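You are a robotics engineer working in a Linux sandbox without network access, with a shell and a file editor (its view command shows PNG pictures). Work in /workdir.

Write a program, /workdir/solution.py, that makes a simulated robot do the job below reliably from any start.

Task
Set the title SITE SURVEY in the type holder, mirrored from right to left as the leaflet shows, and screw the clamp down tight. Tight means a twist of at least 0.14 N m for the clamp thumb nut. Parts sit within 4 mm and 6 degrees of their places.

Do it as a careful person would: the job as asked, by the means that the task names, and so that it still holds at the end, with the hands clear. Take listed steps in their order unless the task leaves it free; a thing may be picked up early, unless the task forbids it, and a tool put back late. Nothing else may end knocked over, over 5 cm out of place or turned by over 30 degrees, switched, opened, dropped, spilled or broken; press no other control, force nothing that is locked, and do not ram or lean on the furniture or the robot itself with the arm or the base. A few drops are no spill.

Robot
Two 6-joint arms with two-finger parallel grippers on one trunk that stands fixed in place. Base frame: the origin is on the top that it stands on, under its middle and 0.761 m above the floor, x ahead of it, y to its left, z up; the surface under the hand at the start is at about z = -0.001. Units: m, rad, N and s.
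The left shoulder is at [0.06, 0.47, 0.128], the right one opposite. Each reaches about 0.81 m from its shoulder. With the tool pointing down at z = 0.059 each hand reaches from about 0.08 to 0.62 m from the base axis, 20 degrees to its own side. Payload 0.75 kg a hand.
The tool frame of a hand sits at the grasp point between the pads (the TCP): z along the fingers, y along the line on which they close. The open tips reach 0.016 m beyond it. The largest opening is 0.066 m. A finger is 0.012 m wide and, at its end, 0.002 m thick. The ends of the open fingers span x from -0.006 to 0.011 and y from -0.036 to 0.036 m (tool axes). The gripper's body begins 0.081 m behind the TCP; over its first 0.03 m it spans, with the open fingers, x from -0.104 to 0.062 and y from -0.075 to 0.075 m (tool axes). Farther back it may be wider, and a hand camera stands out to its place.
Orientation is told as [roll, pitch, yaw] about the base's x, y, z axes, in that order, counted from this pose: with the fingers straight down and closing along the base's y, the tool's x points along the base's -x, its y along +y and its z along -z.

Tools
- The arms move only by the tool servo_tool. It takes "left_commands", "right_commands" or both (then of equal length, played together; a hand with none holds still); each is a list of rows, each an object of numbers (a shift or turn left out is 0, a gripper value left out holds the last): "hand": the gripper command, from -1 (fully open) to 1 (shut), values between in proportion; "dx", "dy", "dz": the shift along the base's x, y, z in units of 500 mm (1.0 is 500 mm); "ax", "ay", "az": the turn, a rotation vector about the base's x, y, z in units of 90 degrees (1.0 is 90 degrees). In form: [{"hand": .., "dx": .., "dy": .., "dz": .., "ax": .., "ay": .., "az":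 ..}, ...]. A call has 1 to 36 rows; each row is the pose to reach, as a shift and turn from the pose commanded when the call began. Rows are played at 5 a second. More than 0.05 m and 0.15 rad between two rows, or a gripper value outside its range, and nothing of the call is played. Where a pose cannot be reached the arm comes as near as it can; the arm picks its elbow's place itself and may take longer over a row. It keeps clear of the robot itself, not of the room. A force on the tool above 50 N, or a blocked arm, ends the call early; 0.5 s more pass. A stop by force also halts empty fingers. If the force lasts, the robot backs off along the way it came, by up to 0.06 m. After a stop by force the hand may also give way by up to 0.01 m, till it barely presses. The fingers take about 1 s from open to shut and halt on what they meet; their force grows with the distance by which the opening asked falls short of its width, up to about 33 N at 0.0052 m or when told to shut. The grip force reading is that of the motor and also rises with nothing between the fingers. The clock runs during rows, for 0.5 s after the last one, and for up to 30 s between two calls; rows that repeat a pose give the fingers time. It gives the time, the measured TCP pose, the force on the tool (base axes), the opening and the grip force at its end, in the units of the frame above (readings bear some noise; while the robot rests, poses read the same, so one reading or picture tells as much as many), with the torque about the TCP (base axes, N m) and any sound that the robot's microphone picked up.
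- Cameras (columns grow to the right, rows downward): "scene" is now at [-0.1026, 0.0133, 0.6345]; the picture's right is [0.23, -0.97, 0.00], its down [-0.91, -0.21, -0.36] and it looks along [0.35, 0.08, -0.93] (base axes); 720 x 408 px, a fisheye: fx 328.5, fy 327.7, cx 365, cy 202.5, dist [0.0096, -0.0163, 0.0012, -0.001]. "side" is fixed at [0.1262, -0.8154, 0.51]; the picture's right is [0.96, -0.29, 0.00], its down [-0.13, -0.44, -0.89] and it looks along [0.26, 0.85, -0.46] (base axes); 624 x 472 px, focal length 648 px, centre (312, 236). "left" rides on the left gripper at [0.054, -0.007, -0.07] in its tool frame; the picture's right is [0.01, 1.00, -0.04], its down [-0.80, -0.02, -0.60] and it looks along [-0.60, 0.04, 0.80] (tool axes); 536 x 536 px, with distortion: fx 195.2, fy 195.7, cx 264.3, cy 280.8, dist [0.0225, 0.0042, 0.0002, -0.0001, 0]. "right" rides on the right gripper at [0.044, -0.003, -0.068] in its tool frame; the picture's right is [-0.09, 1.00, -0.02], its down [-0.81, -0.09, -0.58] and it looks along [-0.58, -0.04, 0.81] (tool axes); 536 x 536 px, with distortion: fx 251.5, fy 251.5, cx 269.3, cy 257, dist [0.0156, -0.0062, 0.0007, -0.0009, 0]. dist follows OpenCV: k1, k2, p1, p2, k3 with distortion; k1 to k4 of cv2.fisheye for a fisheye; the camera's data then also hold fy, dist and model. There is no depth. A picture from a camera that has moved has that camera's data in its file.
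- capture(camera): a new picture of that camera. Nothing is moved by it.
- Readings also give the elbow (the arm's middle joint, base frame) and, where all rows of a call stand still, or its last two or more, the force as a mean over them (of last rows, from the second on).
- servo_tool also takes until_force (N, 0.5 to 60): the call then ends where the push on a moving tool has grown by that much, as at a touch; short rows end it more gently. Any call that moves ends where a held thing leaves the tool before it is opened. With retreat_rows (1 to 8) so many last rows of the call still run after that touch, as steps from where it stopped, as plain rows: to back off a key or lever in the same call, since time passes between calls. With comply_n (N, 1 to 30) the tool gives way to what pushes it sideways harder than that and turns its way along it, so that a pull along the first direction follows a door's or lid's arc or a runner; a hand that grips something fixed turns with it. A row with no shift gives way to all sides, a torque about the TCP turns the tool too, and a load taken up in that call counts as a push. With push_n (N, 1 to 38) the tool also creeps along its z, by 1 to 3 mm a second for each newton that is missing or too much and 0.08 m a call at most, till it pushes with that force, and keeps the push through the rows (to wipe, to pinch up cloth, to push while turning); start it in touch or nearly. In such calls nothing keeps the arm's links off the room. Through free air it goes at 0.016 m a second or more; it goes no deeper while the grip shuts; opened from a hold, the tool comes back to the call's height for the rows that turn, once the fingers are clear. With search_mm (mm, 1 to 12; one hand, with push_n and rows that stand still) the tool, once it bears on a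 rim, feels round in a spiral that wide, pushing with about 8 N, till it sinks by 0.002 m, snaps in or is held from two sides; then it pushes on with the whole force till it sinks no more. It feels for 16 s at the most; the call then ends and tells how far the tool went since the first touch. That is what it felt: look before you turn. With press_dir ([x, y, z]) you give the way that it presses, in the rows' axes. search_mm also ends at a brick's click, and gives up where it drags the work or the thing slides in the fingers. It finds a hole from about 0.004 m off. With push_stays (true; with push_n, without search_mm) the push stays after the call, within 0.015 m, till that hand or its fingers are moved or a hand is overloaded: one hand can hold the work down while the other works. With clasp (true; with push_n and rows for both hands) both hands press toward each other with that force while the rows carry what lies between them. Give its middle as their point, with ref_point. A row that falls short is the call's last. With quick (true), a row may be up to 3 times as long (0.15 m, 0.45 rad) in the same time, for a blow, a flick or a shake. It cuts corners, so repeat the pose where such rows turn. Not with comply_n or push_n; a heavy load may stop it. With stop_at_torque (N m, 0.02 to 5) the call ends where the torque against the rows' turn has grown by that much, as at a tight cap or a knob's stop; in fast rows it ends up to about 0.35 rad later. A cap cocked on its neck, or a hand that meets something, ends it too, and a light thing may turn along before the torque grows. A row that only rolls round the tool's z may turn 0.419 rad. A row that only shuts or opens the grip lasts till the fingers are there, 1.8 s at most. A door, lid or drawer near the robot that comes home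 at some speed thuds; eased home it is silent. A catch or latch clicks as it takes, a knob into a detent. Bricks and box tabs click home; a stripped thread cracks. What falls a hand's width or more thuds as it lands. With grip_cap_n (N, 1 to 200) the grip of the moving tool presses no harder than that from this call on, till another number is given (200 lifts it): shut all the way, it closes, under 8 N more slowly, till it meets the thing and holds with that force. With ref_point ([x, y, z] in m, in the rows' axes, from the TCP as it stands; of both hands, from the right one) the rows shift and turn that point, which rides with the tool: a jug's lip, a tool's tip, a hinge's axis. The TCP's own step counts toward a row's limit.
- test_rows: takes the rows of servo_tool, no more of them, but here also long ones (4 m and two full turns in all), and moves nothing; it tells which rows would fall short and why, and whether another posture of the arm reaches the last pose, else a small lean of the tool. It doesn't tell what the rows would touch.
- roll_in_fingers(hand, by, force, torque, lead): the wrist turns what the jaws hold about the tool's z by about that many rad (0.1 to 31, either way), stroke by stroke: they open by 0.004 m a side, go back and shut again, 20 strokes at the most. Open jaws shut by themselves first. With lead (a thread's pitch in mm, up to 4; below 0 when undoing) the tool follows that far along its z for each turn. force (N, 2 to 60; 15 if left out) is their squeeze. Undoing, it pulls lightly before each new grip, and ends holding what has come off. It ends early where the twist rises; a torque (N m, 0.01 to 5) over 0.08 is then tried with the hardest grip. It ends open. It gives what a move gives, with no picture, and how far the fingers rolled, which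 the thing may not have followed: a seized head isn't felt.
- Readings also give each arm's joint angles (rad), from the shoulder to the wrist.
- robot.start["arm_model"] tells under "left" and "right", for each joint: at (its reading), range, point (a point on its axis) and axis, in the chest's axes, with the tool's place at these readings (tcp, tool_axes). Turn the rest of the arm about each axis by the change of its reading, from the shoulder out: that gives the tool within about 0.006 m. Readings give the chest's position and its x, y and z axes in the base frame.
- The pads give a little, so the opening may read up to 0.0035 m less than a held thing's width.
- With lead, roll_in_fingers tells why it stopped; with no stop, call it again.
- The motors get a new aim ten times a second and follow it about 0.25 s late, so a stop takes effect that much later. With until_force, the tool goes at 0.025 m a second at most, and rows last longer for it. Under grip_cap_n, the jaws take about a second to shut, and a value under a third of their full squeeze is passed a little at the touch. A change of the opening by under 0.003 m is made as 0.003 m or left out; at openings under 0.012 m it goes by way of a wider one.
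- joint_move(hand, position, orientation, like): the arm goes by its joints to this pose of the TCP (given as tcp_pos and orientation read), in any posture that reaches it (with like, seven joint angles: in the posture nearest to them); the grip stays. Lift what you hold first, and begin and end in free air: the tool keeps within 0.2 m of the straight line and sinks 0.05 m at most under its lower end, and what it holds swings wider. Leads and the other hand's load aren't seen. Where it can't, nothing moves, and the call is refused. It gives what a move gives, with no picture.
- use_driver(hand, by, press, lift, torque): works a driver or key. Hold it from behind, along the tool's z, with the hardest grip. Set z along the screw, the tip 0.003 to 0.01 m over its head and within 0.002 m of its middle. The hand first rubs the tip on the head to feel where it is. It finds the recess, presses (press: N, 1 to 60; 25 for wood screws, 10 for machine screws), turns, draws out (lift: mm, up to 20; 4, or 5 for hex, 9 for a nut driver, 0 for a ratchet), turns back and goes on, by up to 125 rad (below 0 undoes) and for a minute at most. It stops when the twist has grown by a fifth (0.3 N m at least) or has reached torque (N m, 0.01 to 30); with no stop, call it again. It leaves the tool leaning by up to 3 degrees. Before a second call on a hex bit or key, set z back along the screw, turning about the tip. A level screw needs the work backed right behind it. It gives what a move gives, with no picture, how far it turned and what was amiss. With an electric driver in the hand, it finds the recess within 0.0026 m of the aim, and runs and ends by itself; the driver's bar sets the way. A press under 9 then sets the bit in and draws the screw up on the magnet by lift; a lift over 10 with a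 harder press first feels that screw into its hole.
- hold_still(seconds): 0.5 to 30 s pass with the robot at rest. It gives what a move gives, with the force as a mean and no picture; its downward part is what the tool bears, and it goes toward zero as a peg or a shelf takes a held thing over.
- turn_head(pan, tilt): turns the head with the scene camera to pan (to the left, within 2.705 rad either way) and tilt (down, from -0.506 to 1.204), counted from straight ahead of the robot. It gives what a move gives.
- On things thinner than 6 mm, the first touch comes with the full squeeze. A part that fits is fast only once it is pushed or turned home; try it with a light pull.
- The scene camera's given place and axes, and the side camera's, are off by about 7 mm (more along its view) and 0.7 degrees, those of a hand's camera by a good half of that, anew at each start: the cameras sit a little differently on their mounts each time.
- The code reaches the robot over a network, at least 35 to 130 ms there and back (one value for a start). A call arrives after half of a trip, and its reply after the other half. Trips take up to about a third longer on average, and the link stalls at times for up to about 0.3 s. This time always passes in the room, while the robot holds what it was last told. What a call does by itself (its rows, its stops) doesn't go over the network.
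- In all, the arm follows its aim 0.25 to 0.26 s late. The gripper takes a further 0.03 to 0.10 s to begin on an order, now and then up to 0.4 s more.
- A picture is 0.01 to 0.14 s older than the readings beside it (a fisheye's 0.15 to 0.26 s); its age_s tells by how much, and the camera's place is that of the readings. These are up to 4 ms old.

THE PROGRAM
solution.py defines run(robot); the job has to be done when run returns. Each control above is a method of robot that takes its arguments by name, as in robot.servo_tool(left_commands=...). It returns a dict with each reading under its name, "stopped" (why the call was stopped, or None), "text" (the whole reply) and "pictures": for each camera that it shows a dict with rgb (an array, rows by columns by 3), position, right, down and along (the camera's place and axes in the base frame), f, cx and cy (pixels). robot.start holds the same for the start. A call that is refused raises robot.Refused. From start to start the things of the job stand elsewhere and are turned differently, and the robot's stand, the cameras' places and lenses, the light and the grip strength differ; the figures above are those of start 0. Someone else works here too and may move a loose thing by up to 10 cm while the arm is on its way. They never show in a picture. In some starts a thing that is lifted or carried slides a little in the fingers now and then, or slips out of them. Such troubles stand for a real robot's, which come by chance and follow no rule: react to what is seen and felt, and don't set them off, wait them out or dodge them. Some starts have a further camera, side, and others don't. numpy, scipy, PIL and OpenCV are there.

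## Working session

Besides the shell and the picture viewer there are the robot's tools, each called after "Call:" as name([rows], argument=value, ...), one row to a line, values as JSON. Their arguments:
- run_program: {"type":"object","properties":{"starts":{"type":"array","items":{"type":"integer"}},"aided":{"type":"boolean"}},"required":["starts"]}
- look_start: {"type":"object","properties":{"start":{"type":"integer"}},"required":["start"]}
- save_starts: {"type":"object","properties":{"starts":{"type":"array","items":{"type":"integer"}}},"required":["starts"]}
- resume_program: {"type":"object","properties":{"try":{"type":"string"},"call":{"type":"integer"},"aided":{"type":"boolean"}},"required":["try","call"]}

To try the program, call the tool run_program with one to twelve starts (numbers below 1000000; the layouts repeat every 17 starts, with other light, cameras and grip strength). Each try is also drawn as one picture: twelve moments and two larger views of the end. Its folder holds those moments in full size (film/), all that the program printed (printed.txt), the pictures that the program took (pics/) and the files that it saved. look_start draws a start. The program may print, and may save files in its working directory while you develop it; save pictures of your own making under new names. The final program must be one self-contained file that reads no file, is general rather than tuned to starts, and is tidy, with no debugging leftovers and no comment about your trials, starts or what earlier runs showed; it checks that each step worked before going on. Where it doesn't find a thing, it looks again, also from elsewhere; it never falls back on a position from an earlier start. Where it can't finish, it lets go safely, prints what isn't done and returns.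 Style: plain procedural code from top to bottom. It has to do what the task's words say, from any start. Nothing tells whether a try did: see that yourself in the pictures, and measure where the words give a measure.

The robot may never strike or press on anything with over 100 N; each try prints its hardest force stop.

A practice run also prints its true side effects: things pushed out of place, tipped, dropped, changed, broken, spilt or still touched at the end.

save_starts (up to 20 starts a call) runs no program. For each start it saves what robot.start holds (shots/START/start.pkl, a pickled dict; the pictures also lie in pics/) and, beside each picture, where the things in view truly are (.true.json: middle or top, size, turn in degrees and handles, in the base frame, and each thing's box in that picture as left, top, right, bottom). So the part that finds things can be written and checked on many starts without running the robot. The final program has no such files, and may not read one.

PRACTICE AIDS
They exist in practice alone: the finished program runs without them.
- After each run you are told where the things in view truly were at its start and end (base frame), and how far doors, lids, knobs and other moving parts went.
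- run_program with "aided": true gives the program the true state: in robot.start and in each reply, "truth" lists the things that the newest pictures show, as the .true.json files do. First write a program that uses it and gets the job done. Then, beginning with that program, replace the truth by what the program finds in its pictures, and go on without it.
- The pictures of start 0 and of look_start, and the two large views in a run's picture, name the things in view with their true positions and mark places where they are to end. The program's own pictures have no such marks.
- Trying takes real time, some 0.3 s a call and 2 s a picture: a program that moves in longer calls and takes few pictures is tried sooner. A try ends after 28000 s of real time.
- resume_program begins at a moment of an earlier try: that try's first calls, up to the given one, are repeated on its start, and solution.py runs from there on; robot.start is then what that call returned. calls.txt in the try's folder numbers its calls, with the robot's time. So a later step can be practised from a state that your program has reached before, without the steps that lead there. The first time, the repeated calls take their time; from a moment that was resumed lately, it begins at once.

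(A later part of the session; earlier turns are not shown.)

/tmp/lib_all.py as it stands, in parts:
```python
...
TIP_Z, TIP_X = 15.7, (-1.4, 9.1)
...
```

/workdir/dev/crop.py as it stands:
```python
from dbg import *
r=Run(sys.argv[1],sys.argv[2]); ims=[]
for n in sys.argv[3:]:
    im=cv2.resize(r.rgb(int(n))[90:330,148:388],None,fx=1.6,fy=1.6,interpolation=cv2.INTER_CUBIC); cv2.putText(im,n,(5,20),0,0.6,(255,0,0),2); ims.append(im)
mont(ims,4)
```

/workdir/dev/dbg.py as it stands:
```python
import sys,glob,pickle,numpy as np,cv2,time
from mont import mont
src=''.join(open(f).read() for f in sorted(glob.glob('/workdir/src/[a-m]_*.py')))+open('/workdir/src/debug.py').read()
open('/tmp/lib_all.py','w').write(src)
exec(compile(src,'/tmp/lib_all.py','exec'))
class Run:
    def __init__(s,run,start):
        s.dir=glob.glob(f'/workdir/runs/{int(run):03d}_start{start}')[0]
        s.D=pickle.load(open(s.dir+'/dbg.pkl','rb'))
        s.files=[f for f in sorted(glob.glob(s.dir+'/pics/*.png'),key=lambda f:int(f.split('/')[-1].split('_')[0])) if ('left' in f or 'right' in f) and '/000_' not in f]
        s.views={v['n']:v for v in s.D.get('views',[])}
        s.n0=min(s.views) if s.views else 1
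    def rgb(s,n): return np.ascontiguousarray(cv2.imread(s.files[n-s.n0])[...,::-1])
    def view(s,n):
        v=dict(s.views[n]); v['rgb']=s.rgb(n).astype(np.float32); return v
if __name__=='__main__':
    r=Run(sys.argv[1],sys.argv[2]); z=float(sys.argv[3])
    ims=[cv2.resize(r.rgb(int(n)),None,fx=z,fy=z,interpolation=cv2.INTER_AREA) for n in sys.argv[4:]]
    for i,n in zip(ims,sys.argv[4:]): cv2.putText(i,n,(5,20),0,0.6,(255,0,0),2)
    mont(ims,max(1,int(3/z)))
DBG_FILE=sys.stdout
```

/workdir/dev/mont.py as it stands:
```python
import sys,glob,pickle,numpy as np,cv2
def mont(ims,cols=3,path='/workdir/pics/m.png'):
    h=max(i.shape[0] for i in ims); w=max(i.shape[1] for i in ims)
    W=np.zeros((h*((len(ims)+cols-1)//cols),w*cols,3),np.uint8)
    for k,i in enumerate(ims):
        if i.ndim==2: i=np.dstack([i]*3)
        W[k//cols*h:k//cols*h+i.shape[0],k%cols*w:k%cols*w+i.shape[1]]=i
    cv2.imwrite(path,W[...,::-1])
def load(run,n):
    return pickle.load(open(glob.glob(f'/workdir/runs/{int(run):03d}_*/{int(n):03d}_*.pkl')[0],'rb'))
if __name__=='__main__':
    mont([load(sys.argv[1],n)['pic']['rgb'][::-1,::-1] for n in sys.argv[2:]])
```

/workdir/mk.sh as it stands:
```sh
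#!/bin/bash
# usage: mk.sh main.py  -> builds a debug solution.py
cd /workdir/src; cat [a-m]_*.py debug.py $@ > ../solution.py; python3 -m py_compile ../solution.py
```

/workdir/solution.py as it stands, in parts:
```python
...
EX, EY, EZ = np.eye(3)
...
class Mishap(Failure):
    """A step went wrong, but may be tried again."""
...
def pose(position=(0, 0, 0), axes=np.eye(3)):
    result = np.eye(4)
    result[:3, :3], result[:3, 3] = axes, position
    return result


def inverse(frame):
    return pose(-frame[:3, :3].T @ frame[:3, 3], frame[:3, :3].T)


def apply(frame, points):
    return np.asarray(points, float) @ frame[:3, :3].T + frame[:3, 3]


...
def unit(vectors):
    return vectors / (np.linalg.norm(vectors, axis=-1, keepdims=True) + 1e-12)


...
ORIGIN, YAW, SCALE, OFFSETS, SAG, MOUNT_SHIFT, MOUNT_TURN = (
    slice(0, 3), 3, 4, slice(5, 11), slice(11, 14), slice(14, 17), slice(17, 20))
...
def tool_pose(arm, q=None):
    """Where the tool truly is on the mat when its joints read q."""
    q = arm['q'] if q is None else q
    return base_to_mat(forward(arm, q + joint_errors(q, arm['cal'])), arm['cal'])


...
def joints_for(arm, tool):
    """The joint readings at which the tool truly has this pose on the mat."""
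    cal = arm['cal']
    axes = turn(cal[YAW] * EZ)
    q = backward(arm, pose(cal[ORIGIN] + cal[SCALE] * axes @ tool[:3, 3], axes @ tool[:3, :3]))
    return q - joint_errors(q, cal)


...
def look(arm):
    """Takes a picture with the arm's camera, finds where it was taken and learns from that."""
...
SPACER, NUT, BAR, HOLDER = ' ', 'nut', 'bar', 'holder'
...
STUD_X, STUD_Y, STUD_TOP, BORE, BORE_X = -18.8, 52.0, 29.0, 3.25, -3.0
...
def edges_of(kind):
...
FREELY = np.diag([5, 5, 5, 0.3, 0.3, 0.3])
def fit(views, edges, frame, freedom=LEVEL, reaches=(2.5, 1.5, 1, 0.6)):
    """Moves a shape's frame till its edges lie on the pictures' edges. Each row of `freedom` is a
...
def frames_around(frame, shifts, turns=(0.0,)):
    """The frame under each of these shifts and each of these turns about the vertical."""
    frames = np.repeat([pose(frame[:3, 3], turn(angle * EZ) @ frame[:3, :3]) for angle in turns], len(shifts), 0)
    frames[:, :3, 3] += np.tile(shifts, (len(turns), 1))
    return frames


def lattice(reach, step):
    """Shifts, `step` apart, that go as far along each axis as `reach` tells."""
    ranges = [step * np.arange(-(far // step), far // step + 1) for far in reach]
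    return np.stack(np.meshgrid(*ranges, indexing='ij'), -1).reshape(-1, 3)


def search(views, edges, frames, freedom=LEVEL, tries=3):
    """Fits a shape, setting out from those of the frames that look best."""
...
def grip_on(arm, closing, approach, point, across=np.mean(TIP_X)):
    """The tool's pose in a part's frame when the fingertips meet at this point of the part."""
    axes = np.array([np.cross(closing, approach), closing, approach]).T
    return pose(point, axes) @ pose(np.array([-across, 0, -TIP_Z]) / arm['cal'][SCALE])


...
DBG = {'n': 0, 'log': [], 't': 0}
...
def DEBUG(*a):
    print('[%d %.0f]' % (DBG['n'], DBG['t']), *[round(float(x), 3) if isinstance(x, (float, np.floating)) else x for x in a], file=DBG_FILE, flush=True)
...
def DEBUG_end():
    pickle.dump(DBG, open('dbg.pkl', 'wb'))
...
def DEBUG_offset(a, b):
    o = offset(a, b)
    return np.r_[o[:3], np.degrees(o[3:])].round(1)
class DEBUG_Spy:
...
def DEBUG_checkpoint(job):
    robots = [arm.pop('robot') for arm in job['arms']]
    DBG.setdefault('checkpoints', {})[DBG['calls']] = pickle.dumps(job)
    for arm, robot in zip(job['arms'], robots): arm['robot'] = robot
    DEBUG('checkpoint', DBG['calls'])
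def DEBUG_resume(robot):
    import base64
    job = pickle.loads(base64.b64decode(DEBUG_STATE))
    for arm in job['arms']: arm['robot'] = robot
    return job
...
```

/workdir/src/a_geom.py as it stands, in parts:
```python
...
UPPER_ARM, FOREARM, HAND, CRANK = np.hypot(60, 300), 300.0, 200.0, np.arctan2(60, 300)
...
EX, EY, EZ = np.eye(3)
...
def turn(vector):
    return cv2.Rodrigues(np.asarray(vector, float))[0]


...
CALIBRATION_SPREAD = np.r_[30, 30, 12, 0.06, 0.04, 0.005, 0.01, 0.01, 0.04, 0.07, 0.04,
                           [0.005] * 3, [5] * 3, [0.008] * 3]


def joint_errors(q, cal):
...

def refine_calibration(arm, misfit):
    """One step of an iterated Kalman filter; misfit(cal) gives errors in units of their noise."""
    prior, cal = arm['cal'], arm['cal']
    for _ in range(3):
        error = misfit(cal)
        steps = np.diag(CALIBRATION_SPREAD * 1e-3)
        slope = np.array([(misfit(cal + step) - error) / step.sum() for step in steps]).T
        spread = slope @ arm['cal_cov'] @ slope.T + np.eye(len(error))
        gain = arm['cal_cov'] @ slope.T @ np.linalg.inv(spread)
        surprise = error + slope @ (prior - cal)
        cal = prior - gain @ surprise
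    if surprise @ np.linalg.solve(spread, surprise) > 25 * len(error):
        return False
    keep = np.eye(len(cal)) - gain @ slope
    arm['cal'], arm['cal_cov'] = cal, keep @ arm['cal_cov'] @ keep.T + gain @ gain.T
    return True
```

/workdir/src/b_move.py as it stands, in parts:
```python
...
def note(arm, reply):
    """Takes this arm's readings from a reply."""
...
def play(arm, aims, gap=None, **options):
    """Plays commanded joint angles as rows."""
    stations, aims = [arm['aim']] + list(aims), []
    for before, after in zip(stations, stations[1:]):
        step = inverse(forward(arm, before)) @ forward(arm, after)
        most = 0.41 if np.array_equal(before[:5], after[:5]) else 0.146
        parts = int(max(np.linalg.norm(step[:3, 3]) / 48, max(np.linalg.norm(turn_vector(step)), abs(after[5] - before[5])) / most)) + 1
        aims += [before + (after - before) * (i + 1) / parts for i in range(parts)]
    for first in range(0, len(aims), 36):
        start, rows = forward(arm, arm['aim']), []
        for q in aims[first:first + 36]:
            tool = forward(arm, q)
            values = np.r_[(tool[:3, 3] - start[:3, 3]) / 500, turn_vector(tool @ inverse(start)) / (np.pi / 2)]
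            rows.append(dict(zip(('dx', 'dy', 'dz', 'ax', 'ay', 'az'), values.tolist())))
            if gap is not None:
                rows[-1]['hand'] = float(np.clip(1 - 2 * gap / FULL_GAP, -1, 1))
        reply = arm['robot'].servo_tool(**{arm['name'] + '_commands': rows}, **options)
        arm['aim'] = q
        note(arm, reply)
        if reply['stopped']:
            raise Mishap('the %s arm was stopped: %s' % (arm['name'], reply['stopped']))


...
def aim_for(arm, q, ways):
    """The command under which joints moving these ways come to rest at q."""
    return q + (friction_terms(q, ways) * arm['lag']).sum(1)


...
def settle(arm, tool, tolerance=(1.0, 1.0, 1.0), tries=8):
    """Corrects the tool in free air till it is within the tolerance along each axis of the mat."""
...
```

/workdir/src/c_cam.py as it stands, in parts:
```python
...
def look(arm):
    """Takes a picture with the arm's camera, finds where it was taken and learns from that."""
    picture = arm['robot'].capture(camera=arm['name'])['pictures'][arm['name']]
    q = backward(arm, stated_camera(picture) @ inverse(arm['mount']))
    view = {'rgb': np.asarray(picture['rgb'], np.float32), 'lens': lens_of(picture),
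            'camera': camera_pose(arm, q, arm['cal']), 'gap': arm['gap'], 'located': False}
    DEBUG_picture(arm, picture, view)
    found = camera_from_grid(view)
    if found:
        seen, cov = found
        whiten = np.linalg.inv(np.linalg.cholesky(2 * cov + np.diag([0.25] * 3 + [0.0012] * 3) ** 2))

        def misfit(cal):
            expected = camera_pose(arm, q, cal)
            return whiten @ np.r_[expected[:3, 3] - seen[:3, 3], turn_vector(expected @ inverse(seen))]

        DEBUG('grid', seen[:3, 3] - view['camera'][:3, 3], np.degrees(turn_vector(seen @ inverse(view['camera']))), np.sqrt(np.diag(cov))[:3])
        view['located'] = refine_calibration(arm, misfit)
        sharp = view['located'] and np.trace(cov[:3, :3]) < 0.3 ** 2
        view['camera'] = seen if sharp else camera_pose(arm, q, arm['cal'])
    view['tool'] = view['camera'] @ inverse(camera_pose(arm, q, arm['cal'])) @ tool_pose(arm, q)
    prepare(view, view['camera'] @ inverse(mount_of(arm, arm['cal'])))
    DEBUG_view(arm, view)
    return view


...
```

View /workdir/runs/014_start0/film.png

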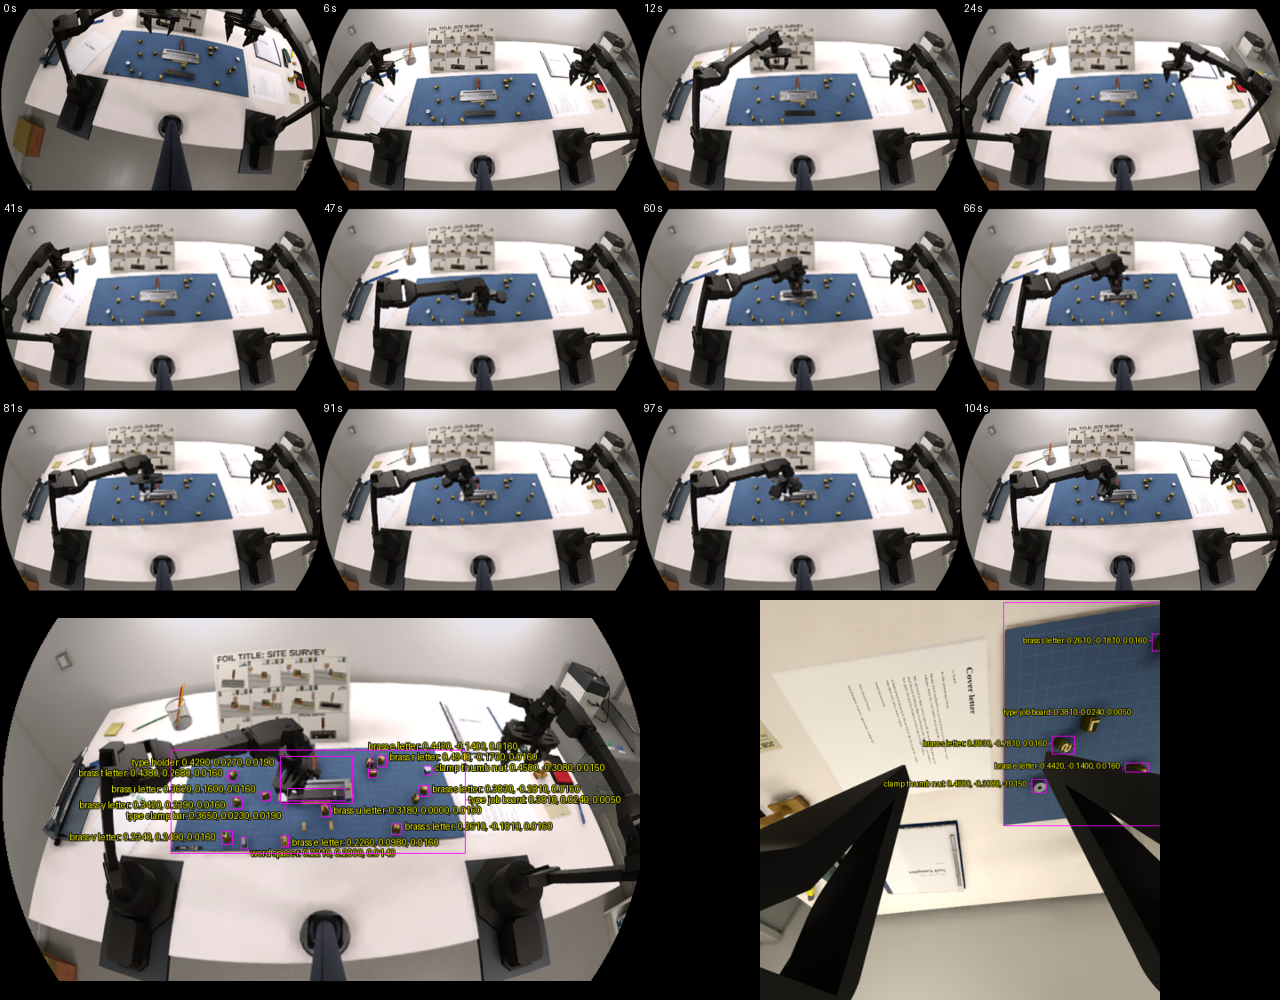

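```bash
cd /workdir && cat runs/014_start0/printed.txt | tail -20; cd dev; python3 - <<'E'
from dbg import *
r=Run(14,0)
for l in r.D['log'][-14:]:
    print(round(l['t'],1), np.round(l['aim'],3), np.round(1000*(l['aim']-l['q']),0), l['gap'], l['f'], l['tq'], l['gf'], l['p'])
for n in (25,26,27):
    print(n,[ (t['name'],t.get('centre'),t.get('yaw'),t.get('tilt')) for t in r.D['truths'][n] if 'nut' in t['name'] or 'bar' in t['name']])
print([t for t in r.D['truths'][27] if 'nut' in t['name'] or 'holder' in t['name'] or 'stud' in t['name']])
E
python3 crop.py 14 0 23 25 26 27
```

```text
Traceback (most recent call last):
  File "solution.py", line 1365, in run
    screw_nut(job, 1)
    ~~~~~~~~~^^^^^^^^
  File "solution.py", line 1288, in screw_nut
    run_down(job, arm, held_frame(arm), goal)
    ~~~~~~~~^^^^^^^^^^^^^^^^^^^^^^^^^^^^^^^^^
  File "solution.py", line 1299, in run_down
    twist = roll_to(arm, 2.7)
  File "solution.py", line 1292, in roll_to
    play(arm, [np.r_[arm['aim'][:5], angle]])
    ~~~~^^^^^^^^^^^^^^^^^^^^^^^^^^^^^^^^^^^^^
  File "solution.py", line 227, in play
    raise Mishap('the %s arm was stopped: %s' % (arm['name'], reply['stopped']))
<run_path>.Mishap: the left arm was stopped: stopped in row 13 (left hand): the held thing left the tool; the commanded pose is now the measured one
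85.0 [ 0.96  0.53  1.32 -0.05  1.23  0.98] [ -1. -24.  -4.  -2.   1.  -3.] 20.5 [4.1, -6.1, 1.0] [-0.01, -0.07, 0.07] 17.6 [0.3567, 0.0642, 0.0639]
85.8 [ 0.96  0.53  1.32 -0.05  1.23  0.97] [ -0. -23.  -6.  -3.   2.  -6.] 20.5 [1.7, -2.6, -0.4] [-0.12, 0.0, 0.1] 17.8 [0.3567, 0.0647, 0.0638]
86.6 [ 0.96  0.53  1.34 -0.05  1.21  0.98] [  0. -21.   2.  -3.  -3.   1.] 20.5 [4.0, -4.2, 0.9] [0.02, 0.11, 0.0] 18.2 [0.3564, 0.0656, 0.0605]
87.3 [ 0.96  0.54  1.33 -0.05  1.21  0.98] [-0. -8. -5. -1. -4.  6.] 20.5 [-0.9, -0.1, 3.6] [0.17, 0.1, -0.02] 17.7 [0.3571, 0.065, 0.0601]
88.1 [ 0.96  0.55  1.33 -0.05  1.21  0.98] [-0. -7. -8.  2.  0. -2.] 20.5 [-4.9, 7.2, 3.4] [-0.06, -0.01, -0.02] 18.0 [0.3572, 0.0651, 0.0575]
88.9 [ 0.96  0.55  1.33 -0.05  1.2   0.98] [-0. -5. -6.  2. -4. -0.] 20.299999999999997 [1.9, -2.5, 10.1] [0.33, 0.16, 0.04] 19.4 [0.3573, 0.0651, 0.0575]
91.1 [ 0.96  0.55  1.33 -0.05  1.2   2.7 ] [-1. -9. -7.  0. -1.  7.] 19.8 [-1.8, 3.0, 2.9] [0.13, 0.05, -0.11] 17.6 [0.3565, 0.0646, 0.0553]
92.4 [ 0.96  0.55  1.33 -0.05  1.2   2.7 ] [ -1. -14.  -5.  -0.  -6.  -0.] 26.700000000000003 [-4.8, 6.2, 0.2] [-0.1, 0.02, -0.05] 0.0 [0.356, 0.0653, 0.0533]
95.8 [ 0.96  0.55  1.33 -0.05  1.2  -2.7 ] [ -1. -13.  -8.   1.   2. -13.] 26.700000000000003 [0.6, -2.0, 1.0] [0.02, 0.05, 0.11] 0.1 [0.3567, 0.0649, 0.0527]
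96.8 [ 0.95  0.52  1.33 -0.04  1.21 -2.7 ] [ -3. -36.  -7.   4.   5.  -5.] 26.700000000000003 [4.3, -6.5, -2.6] [0.03, -0.04, 0.09] 0.1 [0.3578, 0.0659, 0.0565]
97.5 [ 0.95  0.52  1.34 -0.03  1.21 -2.7 ] [  0. -36.  -6.   6.   3.  -4.] 26.700000000000003 [6.2, -9.2, -1.6] [-0.02, -0.02, 0.03] 0.0 [0.3572, 0.0657, 0.0572]
98.3 [ 0.95  0.53  1.34 -0.03  1.21 -2.69] [  1. -21. -11.  -0.   6.   6.] 26.700000000000003 [4.7, -7.4, 1.6] [0.13, 0.07, -0.13] 0.0 [0.356, 0.0657, 0.0569]
99.6 [ 0.95  0.53  1.34 -0.03  1.2  -2.7 ] [ -1. -21. -11.   2.   9.  -5.] 19.5 [1.4, -2.6, -0.3] [-0.14, -0.15, 0.01] 9.6 [0.3559, 0.0653, 0.0562]
103.6 [ 0.95  0.53  1.34 -0.03  1.2   2.7 ] [-20. -21.  -4. -12.   5. 591.] 0.0 [0.8, -1.5, 0.7] [0.02, 0.07, -0.04] 25.6 [0.3466, 0.057, 0.0583]
25 [('type clamp bar', [0.365, 0.022, 0.019], -87.0, 0), ('clamp thumb nut', [0.361, 0.073, 0.045], 128.0, 0), ('clamp thumb nut', [0.458, -0.309, 0.015], -178.0, 0)]
26 [('type clamp bar', [0.365, 0.022, 0.019], -87.0, 0), ('clamp thumb nut', [0.36, 0.073, 0.039], 126.0, 0), ('clamp thumb nut', [0.458, -0.309, 0.015], -178.0, 0)]
27 [('type clamp bar', [0.366, 0.022, 0.019], -87.0, 0), ('clamp thumb nut', [0.36, 0.072, 0.039], 130.0, 0), ('clamp thumb nut', [0.458, -0.309, 0.015], -178.0, 0)]
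[{'name': 'clamp thumb nut', 'centre': [0.36, 0.072, 0.039], 'size': [0.022, 0.022, 0.02], 'yaw': 130.0, 'tilt': 0, 'foot_top_z': [0.029, 0.048]}, {'name': 'clamp thumb nut', 'centre': [0.458, -0.309, 0.015], 'size': [0.022, 0.022, 0.02], 'yaw': -178.0, 'tilt': 0, 'foot_top_z': [0.005, 0.024]}, {'name': 'type holder', 'centre': [0.43, 0.025, 0.019], 'size': [0.19, 0.16, 0.029], 'yaw': -87.0, 'tilt': 0, 'foot_top_z': [0.005, 0.033]}]
```

View /workdir/pics/m.png

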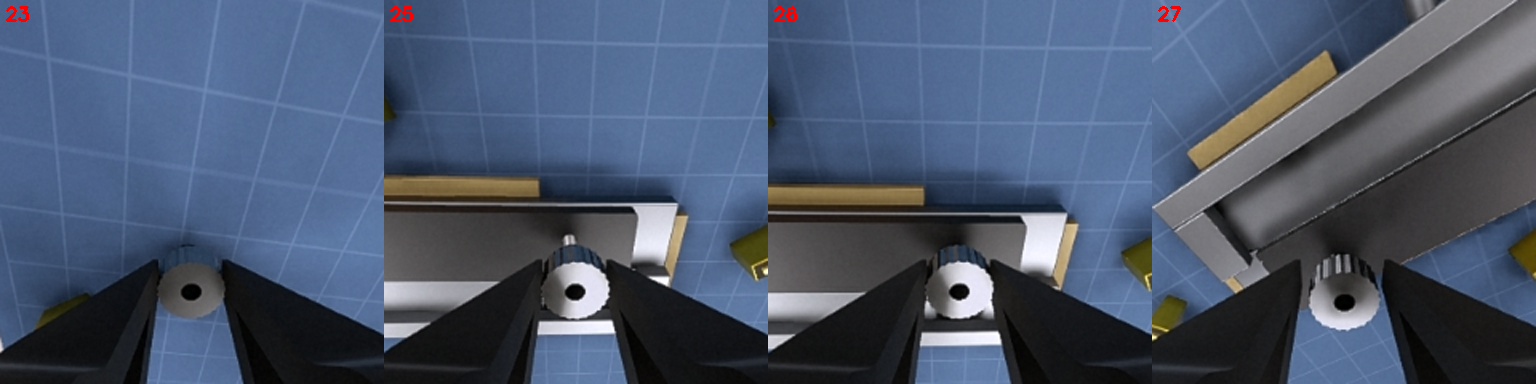

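```bash
cd /workdir; W=330 ./lg 12 0 | tail -14;  W=330 ./lg 13 0 | tail -14; cd dev; python3 - <<'E'
from dbg import *
for run in (12,13):
  r=Run(run,0)
  for n in sorted(r.D.get('truths',{}))[-8:]:
    print(run,n,[ (t.get('centre'),t.get('yaw'),t.get('tilt')) for t in r.D['truths'][n] if 'nut' in t['name'] and t['centre'][1]>-0.1])
E
```

```text
[12 34] spacer [0.58, 0.85, 0.85]
[12 34] stock [('E', [-153.0, 84.0]), ('V', [-137.0, 237.0]), ('S', [-133.0, -201.0]), ('nut', [-97.0, 268.0]), ('U', [-66.0, -21.0]), ('L', [-45.0, -275.0]), ('Y', [-27.0, 220.0]), ('S', [-15.0, -309.0]), ('I', [-11.0, 139.0]), ('E', [53.0, -169.0]), ('nut', [59.0, -340.0]), ('T', [71.0, 244.0]), ('A', [94.0, -166.0]), ('R', [1
[27 193] roll [2.6 -3 -28.1 -2.3 -2.3 132.4] 65.5 [0.07, 0.1, -0.08]
[28 193] [([0.359, 0.073, 0.037], 78.0, 0), ([0.458, -0.309, 0.015], -178.0, 0)]
[28 254] REPLY None ['fingers rolled: 0.052', 'strokes: 3']
[28 254] roll [2.9 -8.3 -27.8 -3 -3.8 132.4] 66.0 [-0.03, 0.08, -0.08]
[29 254] [([0.359, 0.073, 0.037], 78.0, 0), ([0.458, -0.309, 0.015], -178.0, 0)]
[29 314] REPLY None ['fingers rolled: 0.052', 'strokes: 3']
[29 314] roll [1.9 -11.6 -34.5 -3.4 -5.9 125.2] 65.8 [-0.1, -0.02, -0.05]
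[30 314] [([0.359, 0.072, 0.037], 78.0, 0), ([0.459, -0.309, 0.015], -178.0, 0)]
[30 340] REPLY the force on the tool changed by as much as was asked; the commanded pose is now the measured one ['stopped: the force on the tool changed by as much as was asked; the commanded pose is now the measured one', 'fingers rolled: 0.0', 'strokes: 0']
[30 340] roll [-0.8 -11.6 -26.3 -1.5 -7.2 125.6] 65.5 [-0.09, -0.05, -0.08]
[31 340] [([0.35, 0.067, 0.037], 83.0, 0), ([0.479, -0.305, 0.015], -173.0, 0)]
[31 349] REPLY the jaws are shut, and hold nothing ['fingers rolled: 0.0', 'strokes: 0', 'stopped: the jaws are shut, and hold nothing']
[31 349] roll [-8.6 -16.3 -25.7 -1.2 -6.7 124.8] 33.0 [-0.16, 0.23, -0.33]
[32 349] [([0.351, 0.068, 0.037], 82.0, 0), ([0.479, -0.305, 0.015], -173.0, 0)]
```

```bash
cd /workdir && cat > mkres.sh <<'E'
#!/bin/bash
# mkres.sh MAIN RUN START CALL
cd /workdir; ./mk.sh $1
python3 - $2 $3 $4 <<'P'
import sys,pickle,base64
D=pickle.load(open('/workdir/runs/%03d_start%s/dbg.pkl'%(int(sys.argv[1]),sys.argv[2]),'rb'))
c=int(sys.argv[3])
open('/workdir/solution.py','a').write('\nDEBUG_STATE=%r\nDBG["calls"]=%d\n'%(base64.b64encode(D['checkpoints'][c]).decode(),c))
P
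E
chmod +x mkres.sh
python3 - <<'E'
import re
p='/workdir/src/b_move.py'; s=open(p).read()
s=s.replace("""        if reply['stopped']:
            raise Mishap(""","""        if reply['stopped']:
            arm['aim'] = arm['q']
            raise Mishap(""")
open(p,'w').write(s)
E
cat > src/x_t3.py <<'E'
def run(robot):
    try:
        job = DEBUG_resume(DEBUG_Spy(robot))
        arm = job['arms'][0]
        nut = job['holder'] @ pose([STUD_X, STUD_Y, 34.3])
        way = -arm['side']
        def info(tag):
            r = arm['reply']
            DEBUG(tag, 'q6', arm['q'][5], 'tq', r['left_torque'], 'f', r['left_contact_force'], 'lag', (1000 * (arm['aim'] - arm['q'])).round(), 'nut in tool', apply(inverse(tool_pose(arm)), nut[:3, 3]).round(1), 'gap', arm['gap'], r['left_grasp_force'])
        def on_nut(across, depth):
            return pose(nut[:3, 3]) @ grip_on(arm, unit(tool_pose(arm)[:3, 1] * [1, 1, 0]), -EZ, (10 - depth) * EZ, across)
        stopped = False
        for k in range(14):
            centred = arm['aim'] if k == 0 else aim_for(arm, joints_for(arm, on_nut(0, 7.5)), np.zeros(6))
            step = 0.4 if nut[2, 3] > 29 else 0.14
            angles = np.linspace(arm['aim'][5], way * 2.6, int(abs(way * 2.6 - arm['aim'][5]) / step) + 2)[:36]
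            try:
                play(arm, [np.r_[centred[:5], a] for a in angles], stop_at_torque=0.1)
            except Mishap as e:
                stopped = True
            info('stroke')
            if stopped:
                note(arm, robot.hold_still(seconds=0.5)); info('held')
                for i in range(8):
                    play(arm, [np.r_[arm['aim'][:5], arm['aim'][5] + way * 0.012]]); info('step')
                look(arm)
            play(arm, [aim_for(arm, arm['q'], np.zeros(6))], gap=30 * arm['cal'][SCALE])
            info(' open')
            centred = aim_for(arm, joints_for(arm, on_nut(0, 6)), np.zeros(6))
            play(arm, [centred, np.r_[centred[:5], -way * 2.6]])
            view = look(arm)
            nut, share = search([view], edges_of(NUT), frames_around(nut, lattice([0, 0, 3], 1)), FREELY[2:3], 1)
            DEBUG(' back nut', nut[2, 3], share, [(t['centre'], t['yaw']) for t in DBG['truth'] if 'nut' in t['name'] and t['centre'][2] > 0.025], 'holder', DEBUG_offset(job['holder'], fit([view], edges_of(HOLDER), job['holder'])[0]))
            if stopped: break
            settle(arm, on_nut(3.5, 6), (1.3, 1.3, 1.2))
            play(arm, [aim_for(arm, arm['q'], np.zeros(6))], gap=0, grip_cap_n=12)
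            info(' grip')
            DEBUG_checkpoint(job)
    finally:
        DEBUG_end()
E
./mkres.sh x_t3.py 14 0 77; ls -la solution.py
```

```text
-rw-r--r-- 1 agent agent 99985 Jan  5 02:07 solution.py
```

Call:
resume_program(try="014_start0", call=77, aided=true)

```text
start 0: the program ran to its end; ended at 111 s after 21 calls; force stops 0; side effects: the hand isn't clear of title nut0; picture: runs/015_start0/film.png
truly, at the start (base frame, m): brass s letter middle [0.383, -0.282, 0.016], turned 154.0 degrees; brass i letter middle [0.362, 0.159, 0.016], turned 36.0 degrees; brass t letter middle [0.437, 0.267, 0.016], turned 73.0 degrees; brass e letter middle [0.226, 0.098, 0.016], turned -64.0 degrees; word spacer middle [0.221, 0.199, 0.014], turned 101.0 degrees; brass s letter middle [0.261, -0.182, 0.016], turned -6.0 degrees; brass u letter middle [0.317, -0.001, 0.016], turned 112.0 degrees; brass r letter middle [0.494, -0.171, 0.016], turned -120.0 degrees; brass v letter middle [0.233, 0.249, 0.016], turned -53.0 degrees; brass e letter middle [0.442, -0.14, 0.016], turned -171.0 degrees; brass y letter middle [0.342, 0.238, 0.016], turned -144.0 degrees; type clamp bar middle [0.269, 0.012, 0.015], turned 91.0 degrees; clamp thumb nut middle [0.271, 0.282, 0.015], turned 47.0 degrees; clamp thumb nut middle [0.458, -0.309, 0.015], turned -178.0 degrees; type holder middle [0.429, 0.025, 0.019], turned -87.0 degrees; type job board middle [0.381, 0.023, 0.005], turned -87.0 degrees
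truly, at the end (base frame, m): brass s letter middle [0.383, -0.282, 0.016], turned 154.0 degrees; brass i letter middle [0.362, 0.159, 0.016], turned 36.0 degrees; brass t letter middle [0.437, 0.267, 0.016], turned 73.0 degrees; brass e letter middle [0.226, 0.098, 0.016], turned -64.0 degrees; word spacer middle [0.221, 0.199, 0.014], turned 101.0 degrees; brass s letter middle [0.261, -0.182, 0.016], turned -6.0 degrees; brass u letter middle [0.317, -0.001, 0.016], turned 112.0 degrees; brass r letter middle [0.494, -0.171, 0.016], turned -120.0 degrees; brass v letter middle [0.233, 0.249, 0.016], turned -53.0 degrees; brass e letter middle [0.442, -0.141, 0.016], turned -171.0 degrees; brass y letter middle [0.342, 0.238, 0.016], turned -144.0 degrees; type clamp bar middle [0.365, 0.022, 0.019], turned -87.0 degrees; clamp thumb nut middle [0.359, 0.073, 0.038], turned -97.0 degrees; clamp thumb nut middle [0.458, -0.309, 0.015], turned -178.0 degrees; type holder middle [0.429, 0.025, 0.019], turned -87.0 degrees; type job board middle [0.381, 0.023, 0.005], turned -87.0 degrees
truly, parts that move: appendix page stack edge turns from 0 (shut) to 40 (open) degrees: 0 at the start, 0 to 0 on the way, 0 at the end; appendix page stack middle turns from 0 (shut) to 40 (open) degrees: -0 at the start, -0 to -0 on the way, -0 at the end
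```

```bash
cd /workdir && W=260 ./lg 15 0
```

```text
[0 93] stroke q6 -2.582 tq [-0.07, 0.12, 0.07] f [-3.7, 4.1, 4.8] lag [0 -5 -8 -2 -5 -18.] nut in tool [0.2 0.2 18.2] gap 20.3 19.7
[0 94] open q6 -2.588 tq [0.1, 0.02, -0.11] f [2.9, -4.2, 0.1] lag [-1 -25 -4 1 2 5.] nut in tool [-0.7 -0.4 17.8] gap 30.2 0.0
[1 97] back nut 33.279 0.86 [([0.36, 0.073, 0.038], -79.0)] holder [0.4 0 0 0 0 -0.1]
[1 100] grip q6 2.58 tq [-0.17, -0.15, 0.01] f [0.7, -0.3, -0.5] lag [0 -21 -9 3 6 -2.] nut in tool [3.8 0.5 18.6] gap 21.0 9.8
[1 100] checkpoint 84
[1 102] REPLY stopped in row 3 (left hand): the torque grew by the amount asked; the commanded pose is now the measured one ['stopped in row 3 (left hand): the torque grew by the amount asked; the commanded pose is now the measured one']
[1 102] stroke q6 2.349 tq [-0.06, -0.19, -0.14] f [-1.2, 3.1, -0.3] lag [0 0 0 0 0 0.] nut in tool [3.6 0.2 18.6] gap 21.0 9.3
[1 103] held q6 2.356 tq [-0.09, -0.11, -0.12] f [-2.1, 2.1, 0.2] lag [0 1 -1 -1 2 -7.] nut in tool [3.6 0.2 18.6] gap 21.0 9.5
[1 103] step q6 2.357 tq [-0.07, 0.0, 0.1] f [0.0, -1.2, 1.2] lag [0 0 0 0 0 -20.] nut in tool [3.6 0.2 18.6] gap 21.0 9.4
[1 104] step q6 2.348 tq [-0.01, 0.09, 0.12] f [0.9, -0.6, 1.2] lag [0 0 1 -1 -1 -23.] nut in tool [3.6 0.1 18.6] gap 21.0 10.1
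[1 105] step q6 2.336 tq [0.01, 0.07, 0.11] f [0.1, -1.3, 0.9] lag [-1 0 0 2 0 -23.] nut in tool [3.6 0.1 18.6] gap 21.0 10.0
[1 106] step q6 2.32 tq [0.21, 0.09, 0.09] f [5.5, -6.6, 4.6] lag [-1 1 -2 2 4 -19.] nut in tool [3.5 0.2 18.6] gap 21.0 9.7
[1 106] step q6 2.303 tq [-0.13, -0.2, 0.08] f [-3.2, 4.2, -0.4] lag [0 1 -2 1 3 -15.] nut in tool [3.6 0.1 18.6] gap 21.0 9.7
[1 107] step q6 2.289 tq [0.02, -0.1, 0.11] f [-3.4, 3.4, -0.5] lag [0 0 -1 1 1 -12.] nut in tool [3.6 0.1 18.6] gap 21.0 9.7
[1 108] step q6 2.284 tq [-0.1, -0.24, 0.11] f [-6.2, 6.6, -1.3] lag [-1 1 -1 2 2 -19.] nut in tool [3.7 0.1 18.6] gap 21.0 9.3
[1 109] step q6 2.268 tq [-0.13, -0.24, 0.09] f [-6.1, 7.3, 0.0] lag [0 -2 3 1 -4 -15.] nut in tool [3.9 -0.2 18.6] gap 21.0 9.8
[2 110] open q6 2.267 tq [-0.05, -0.1, -0.1] f [0.8, -1.1, -4.2] lag [0 -15 -5 -3 -5 0.] nut in tool [3.7 -0.7 22.3] gap 30.0 0.1
[3 111] back nut 33.651 0.852 [([0.359, 0.073, 0.038], -97.0)] holder [0 0.2 0 0 0 0.1]
```

```bash
cd /workdir && sed -i "s/for a in angles\], stop_at_torque=0.1)/for a in angles], **({'stop_at_torque': 0.12} if step < 0.2 else {}))/" src/x_t3.py && ./mkres.sh x_t3.py 14 0 77
```

```text
(no output)
```

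Call:
resume_program(try="014_start0", call=77, aided=true)

```text
start 0: the program ran to its end; ended at 162 s after 54 calls; force stops 0; side effects: the hand isn't clear of title nut0; picture: runs/016_start0/film.png
truly, at the start (base frame, m): brass s letter middle [0.383, -0.282, 0.016], turned 154.0 degrees; brass i letter middle [0.362, 0.159, 0.016], turned 36.0 degrees; brass t letter middle [0.437, 0.267, 0.016], turned 73.0 degrees; brass e letter middle [0.226, 0.098, 0.016], turned -64.0 degrees; word spacer middle [0.221, 0.199, 0.014], turned 101.0 degrees; brass s letter middle [0.261, -0.182, 0.016], turned -6.0 degrees; brass u letter middle [0.317, -0.001, 0.016], turned 112.0 degrees; brass r letter middle [0.494, -0.171, 0.016], turned -120.0 degrees; brass v letter middle [0.233, 0.249, 0.016], turned -53.0 degrees; brass e letter middle [0.442, -0.14, 0.016], turned -171.0 degrees; brass y letter middle [0.342, 0.238, 0.016], turned -144.0 degrees; type clamp bar middle [0.269, 0.012, 0.015], turned 91.0 degrees; clamp thumb nut middle [0.271, 0.282, 0.015], turned 47.0 degrees; clamp thumb nut middle [0.458, -0.309, 0.015], turned -178.0 degrees; type holder middle [0.429, 0.025, 0.019], turned -87.0 degrees; type job board middle [0.381, 0.023, 0.005], turned -87.0 degrees
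truly, at the end (base frame, m): brass s letter middle [0.381, -0.28, 0.016], turned 154.0 degrees; brass i letter middle [0.36, 0.161, 0.016], turned 36.0 degrees; brass t letter middle [0.436, 0.269, 0.016], turned 73.0 degrees; brass e letter middle [0.224, 0.099, 0.016], turned -64.0 degrees; word spacer middle [0.219, 0.201, 0.014], turned 101.0 degrees; brass s letter middle [0.26, -0.18, 0.016], turned -6.0 degrees; brass u letter middle [0.316, 0.001, 0.016], turned 112.0 degrees; brass r letter middle [0.492, -0.169, 0.016], turned -120.0 degrees; brass v letter middle [0.232, 0.251, 0.016], turned -53.0 degrees; brass e letter middle [0.44, -0.138, 0.016], turned -171.0 degrees; brass y letter middle [0.34, 0.24, 0.016], turned -144.0 degrees; type clamp bar middle [0.364, 0.024, 0.019], turned -87.0 degrees; clamp thumb nut middle [0.358, 0.075, 0.034], turned -123.0 degrees; clamp thumb nut middle [0.456, -0.307, 0.015], turned -178.0 degrees; type holder middle [0.428, 0.027, 0.019], turned -87.0 degrees; type job board middle [0.379, 0.025, 0.005], turned -87.0 degrees
```

```bash
cd /workdir && W=200 ./lg 16 0 | grep -v 'checkpoint\| open\| grip'
```

```text
[0 92] stroke q6 -2.591 tq [0.09, 0.18, 0.1] f [-1.9, 2.5, 6.5] lag [-1 -6 -6 -3 -8 -9.] nut in tool [0.3 0.1 18.2] gap 20.3 19.4
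[1 96] back nut 33.326 0.881 [([0.36, 0.073, 0.038], -79.0)] holder [0.3 0.1 0 0 0 -0.2]
[1 105] stroke q6 -2.583 tq [0.21, 0.15, 0.12] f [-2.4, 3.5, 0.1] lag [-3 -20 -17 0 -16 -17.] nut in tool [6.5 1.9 16.6] gap 21.0 10.1
[2 110] back nut 32.368 0.807 [([0.358, 0.075, 0.037], -16.0)] holder [0.5 0 0 0 0 -0.1]
[2 115] stroke q6 -2.584 tq [0.13, 0.02, 0.11] f [-0.1, -0.1, 3.5] lag [-2 -21 -10 1 -17 -16.] nut in tool [4.6 1.4 18.1] gap 19.8 10.1
[3 120] back nut 31.542 0.81 [([0.358, 0.075, 0.036], 47.0)] holder [0.5 -0.2 0 0 0 -0.1]
[3 125] stroke q6 -2.587 tq [-0.07, -0.07, 0.12] f [-2.3, 3.2, 0.0] lag [-1 -21 -10 2 -10 -13.] nut in tool [2.5 1.5 18.6] gap 21.0 9.8
[4 130] back nut 30.61 0.796 [([0.358, 0.075, 0.036], 111.0)] holder [0.5 -0.1 0 0 0 -0.]
[4 135] stroke q6 -2.587 tq [0.11, 0.01, 0.06] f [1.2, -2.4, 2.5] lag [-1 -20 -10 2 -6 -13.] nut in tool [1.7 1 18.9] gap 19.5 10.0
[5 140] back nut 29.841 0.803 [([0.358, 0.075, 0.035], -180.0)] holder [0.5 -0.2 0 0 0 0.]
[5 145] stroke q6 -2.586 tq [-0.06, -0.01, 0.11] f [-4.0, 4.3, 0.0] lag [0 -19 -15 0 0 -14.] nut in tool [2.1 1.2 17.8] gap 21.0 9.7
[6 150] back nut 28.984 0.807 [([0.358, 0.075, 0.034], -115.0)] holder [0.5 -0.1 0 0 0 0.1]
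[6 153] REPLY stopped in row 4 (left hand): the torque grew by the amount asked; the commanded pose is now the measured one ['stopped in row 4 (left hand): the torque grew by the amount asked; the com
[6 153] stroke q6 2.389 tq [0.11, 0.24, -0.07] f [4.1, -3.8, 3.9] lag [0 0 0 0 0 0.] nut in tool [1.8 -1.1 19.7] gap 19.5 10.0
[6 154] held q6 2.389 tq [0.12, 0.2, -0.03] f [5.1, -6.8, 4.7] lag [0 0 0 0 0 0.] nut in tool [1.8 -1.1 19.7] gap 19.5 10.0
[6 155] step q6 2.389 tq [-0.12, 0.11, 0.15] f [0.8, -0.8, 2.8] lag [0 0 0 0 0 -12.] nut in tool [1.8 -1.1 19.7] gap 19.5 9.8
[6 155] step q6 2.381 tq [0.03, 0.16, 0.15] f [0.7, -2.2, 2.6] lag [0 1 -1 0 2 -15.] nut in tool [1.8 -1.1 19.7] gap 19.5 9.6
[6 156] step q6 2.362 tq [0.1, 0.17, 0.15] f [0.9, -2.3, 3.2] lag [0 0 0 1 0 -9.] nut in tool [1.8 -1.1 19.7] gap 19.5 10.5
[6 157] step q6 2.354 tq [-0.11, 0.13, 0.09] f [0.2, -1.1, 2.6] lag [0 0 -1 1 1 -13.] nut in tool [1.8 -1.2 19.7] gap 19.5 10.6
[6 158] step q6 2.343 tq [0.03, 0.15, 0.11] f [-1.1, 0.9, 0.8] lag [0 1 -2 1 3 -14.] nut in tool [1.8 -1.1 19.7] gap 19.5 9.9
[6 158] step q6 2.325 tq [-0.13, -0.25, 0.07] f [-4.3, 6.7, 0.3] lag [0 0 0 1 -1 -7.] nut in tool [1.9 -1.2 19.7] gap 19.5 9.9
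[6 159] step q6 2.31 tq [-0.19, -0.25, 0.07] f [-5.3, 8.1, 0.3] lag [0 -1 2 1 -3 -4.] nut in tool [1.9 -1.3 19.7] gap 19.5 9.6
[6 160] step q6 2.306 tq [0.15, 0.17, 0.15] f [2.7, -4.0, 0.9] lag [0 -1 2 0 -2 -13.] nut in tool [1.7 -1.2 19.7] gap 19.5 9.5
[8 162] back nut 29.023 0.807 [([0.358, 0.075, 0.034], -123.0)] holder [0.6 -0.3 0 0 0 0.]
```

```bash
cd /workdir && ./lg 16 0 checkpoint | tail -3; python3 - <<'E'
p='/workdir/src/b_move.py'; s=open(p).read()
s=s.replace("""        most = 0.41 if np.array_equal(before[:5], after[:5]) else 0.146
""","""        most = 0.44 if options.get('quick') else 0.146
""")
open(p,'w').write(s)
p='/workdir/src/a_geom.py'; s=open(p).read()
a=s.index('def refine_calibration')
s=s[:a]+'''def refine_calibration(arm, misfit, limit=25, drift=0):
    """One step of an iterated Kalman filter; misfit(cal) gives errors in units of their noise, and
    the mat may have slid by `drift`. Errors with a mean square over the limit are not believed."""
    prior, cal, cov = arm['cal'], arm['cal'], arm['cal_cov'] + np.diag((drift * MAT_SLIDE) ** 2)
    for _ in range(3):
        error = misfit(cal)
        steps = np.diag(CALIBRATION_SPREAD * 1e-3)
        slope = np.array([(misfit(cal + step) - error) / step.sum() for step in steps]).T
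        spread = slope @ cov @ slope.T + np.eye(len(error))
        gain = cov @ slope.T @ np.linalg.inv(spread)
        surprise = error + slope @ (prior - cal)
        cal = prior - gain @ surprise
    DEBUG('grid chi', drift, surprise @ np.linalg.solve(spread, surprise) / len(error))
    if surprise @ np.linalg.solve(spread, surprise) > limit * len(error):
        return False
    keep = np.eye(len(cal)) - gain @ slope
    arm['cal'], arm['cal_cov'] = cal, keep @ cov @ keep.T + gain @ gain.T
    return True


'''
s=s.replace("""[0.005] * 3, [5] * 3, [0.008] * 3]
""","""[0.005] * 3, [5] * 3, [0.008] * 3]
MAT_SLIDE = np.r_[1, 1, 0, 0.004, np.zeros(16)]
""")
open(p,'w').write(s)
p='/workdir/src/c_cam.py'; s=open(p).read()
s=s.replace("view['located'] = refine_calibration(arm, misfit)","view['located'] = refine_calibration(arm, misfit, 2.5, 0.1) or refine_calibration(arm, misfit, 25, 3)")
open(p,'w').write(s)
E
cat > src/x_t3.py <<'E'
def run(robot):
    try:
        job = DEBUG_resume(DEBUG_Spy(robot))
        arm = job['arms'][0]
        nut = job['holder'] @ pose([STUD_X, STUD_Y, 29.8])
        way = -arm['side']
        def info(tag):
            r = arm['reply']
            DEBUG(tag, 'q6', arm['q'][5], 'tq', r['left_torque'][2], 'f', r['left_contact_force'], 'lag', (1000 * (arm['aim'] - arm['q'])).round(), 'nut in tool', apply(inverse(tool_pose(arm)), nut[:3, 3]).round(1), 'gap', arm['gap'], r['left_grasp_force'])
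        def on_nut(roll, depth=6):
            grip = grip_on(arm, EY, unit(np.array([np.mean(TIP_X), 0, -HAND - TIP_Z])), (10 - depth) * EZ)
            yaw = way * (joints_for(arm, nut @ grip)[5] - roll)
            return nut @ pose(axes=turn(yaw * EZ)) @ grip
        def roll_to(roll, depth=6):
            rolls = np.linspace(arm['q'][5], roll, int(abs(roll - arm['q'][5]) / 0.4) + 2)[1:]
            play(arm, [aim_for(arm, joints_for(arm, on_nut(r, depth)), np.zeros(6)) for r in rolls], quick=True)
        stopped = False
        for k in range(6):
            play(arm, [aim_for(arm, arm['q'], np.zeros(6))], gap=30 * arm['cal'][SCALE])
            info(' open')
            roll_to(-way * 2.6)
            view = look(arm)
            nut, share = search([view], edges_of(NUT), frames_around(nut, lattice([0, 0, 3], 1)), FREELY[2:3], 1)
            DEBUG(' back nut', nut[2, 3], share, [(t['centre'], t['yaw']) for t in DBG['truth'] if 'nut' in t['name'] and t['centre'][2] > 0.025], 'holder', DEBUG_offset(job['holder'], fit([view], edges_of(HOLDER), job['holder'])[0]))
            info(' back')
            if stopped: break
            settle(arm, on_nut(-way * 2.6), (1.3, 1.3, 1.2))
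            play(arm, [aim_for(arm, arm['q'], np.zeros(6))], gap=0, grip_cap_n=20)
            info(' grip')
            DEBUG_checkpoint(job)
            if nut[2, 3] > 29:
                roll_to(way * 2.6, 6.8); info('stroke')
            else:
                for roll in np.arange(-2.35, 2.7, 0.25):
                    roll_to(way * roll, 6.5); info('step')
                    if way * (arm['aim'][5] - arm['q'][5]) > 0.04:
                        stopped = True; look(arm); break
    finally:
        DEBUG_end()
E
```

```text
[4 132] checkpoint 105
[5 142] checkpoint 111
[6 151] checkpoint 117
```

```bash
cd /workdir && tail -2 runs/016_start0/calls.txt; ./mkres.sh x_t3.py 16 0 111
```

```text
130 162.4 s servo_tool
131 162.5 s capture
```

Call:
resume_program(try="016_start0", call=111, aided=true)

```text
start 0: the program crashed; ended at 224 s after 77 calls; force stops 0; side effects: title nut0 is still touched; picture: runs/017_start0/film.png
truly, at the start (base frame, m): brass s letter middle [0.383, -0.282, 0.016], turned 154.0 degrees; brass i letter middle [0.362, 0.159, 0.016], turned 36.0 degrees; brass t letter middle [0.437, 0.267, 0.016], turned 73.0 degrees; brass e letter middle [0.226, 0.098, 0.016], turned -64.0 degrees; word spacer middle [0.221, 0.199, 0.014], turned 101.0 degrees; brass s letter middle [0.261, -0.182, 0.016], turned -6.0 degrees; brass u letter middle [0.317, -0.001, 0.016], turned 112.0 degrees; brass r letter middle [0.494, -0.171, 0.016], turned -120.0 degrees; brass v letter middle [0.233, 0.249, 0.016], turned -53.0 degrees; brass e letter middle [0.442, -0.14, 0.016], turned -171.0 degrees; brass y letter middle [0.342, 0.238, 0.016], turned -144.0 degrees; type clamp bar middle [0.269, 0.012, 0.015], turned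 91.0 degrees; clamp thumb nut middle [0.271, 0.282, 0.015], turned 47.0 degrees; clamp thumb nut middle [0.458, -0.309, 0.015], turned -178.0 degrees; type holder middle [0.429, 0.025, 0.019], turned -87.0 degrees; type job board middle [0.381, 0.023, 0.005], turned -87.0 degrees
truly, at the end (base frame, m): brass s letter middle [0.372, -0.27, 0.016], turned 154.0 degrees; brass i letter middle [0.352, 0.172, 0.016], turned 36.0 degrees; brass t letter middle [0.427, 0.279, 0.016], turned 73.0 degrees; brass e letter middle [0.215, 0.11, 0.016], turned -64.0 degrees; word spacer middle [0.21, 0.212, 0.014], turned 101.0 degrees; brass s letter middle [0.251, -0.17, 0.016], turned -6.0 degrees; brass u letter middle [0.307, 0.011, 0.016], turned 112.0 degrees; brass r letter middle [0.484, -0.159, 0.016], turned -120.0 degrees; brass v letter middle [0.223, 0.261, 0.016], turned -53.0 degrees; brass e letter middle [0.431, -0.128, 0.016], turned -171.0 degrees; brass y letter middle [0.332, 0.25, 0.016], turned -144.0 degrees; type clamp bar middle [0.354, 0.035, 0.019], turned -87.0 degrees; clamp thumb nut middle [0.348, 0.086, 0.032], turned -19.0 degrees; clamp thumb nut middle [0.447, -0.296, 0.015], turned -178.0 degrees; type holder middle [0.418, 0.039, 0.019], turned -87.0 degrees; type job board middle [0.37, 0.035, 0.005], turned -87.0 degrees
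Traceback (most recent call last):
  File "solution.py", line 1399, in run
    roll_to(way * roll, 6.5); info('step')
    ~~~~~~~^^^^^^^^^^^^^^^^^
  File "solution.py", line 1380, in roll_to
    play(arm, [aim_for(arm, joints_for(arm, on_nut(r, depth)), np.zeros(6)) for r in rolls], quick=True)
    ~~~~^^^^^^^^^^^^^^^^^^^^^^^^^^^^^^^^^^^^^^^^^^^^^^^^^^^^^^^^^^^^^^^^^^^^^^^^^^^^^^^^^^^^^^^^^^^^^^^^
  File "solution.py", line 231, in play
    raise Mishap('the %s arm was stopped: %s' % (arm['name'], reply['stopped']))
<run_path>.Mishap: the left arm was stopped: stopped in row 1 (left hand): the held thing left the tool; the commanded pose is now the measured one
```

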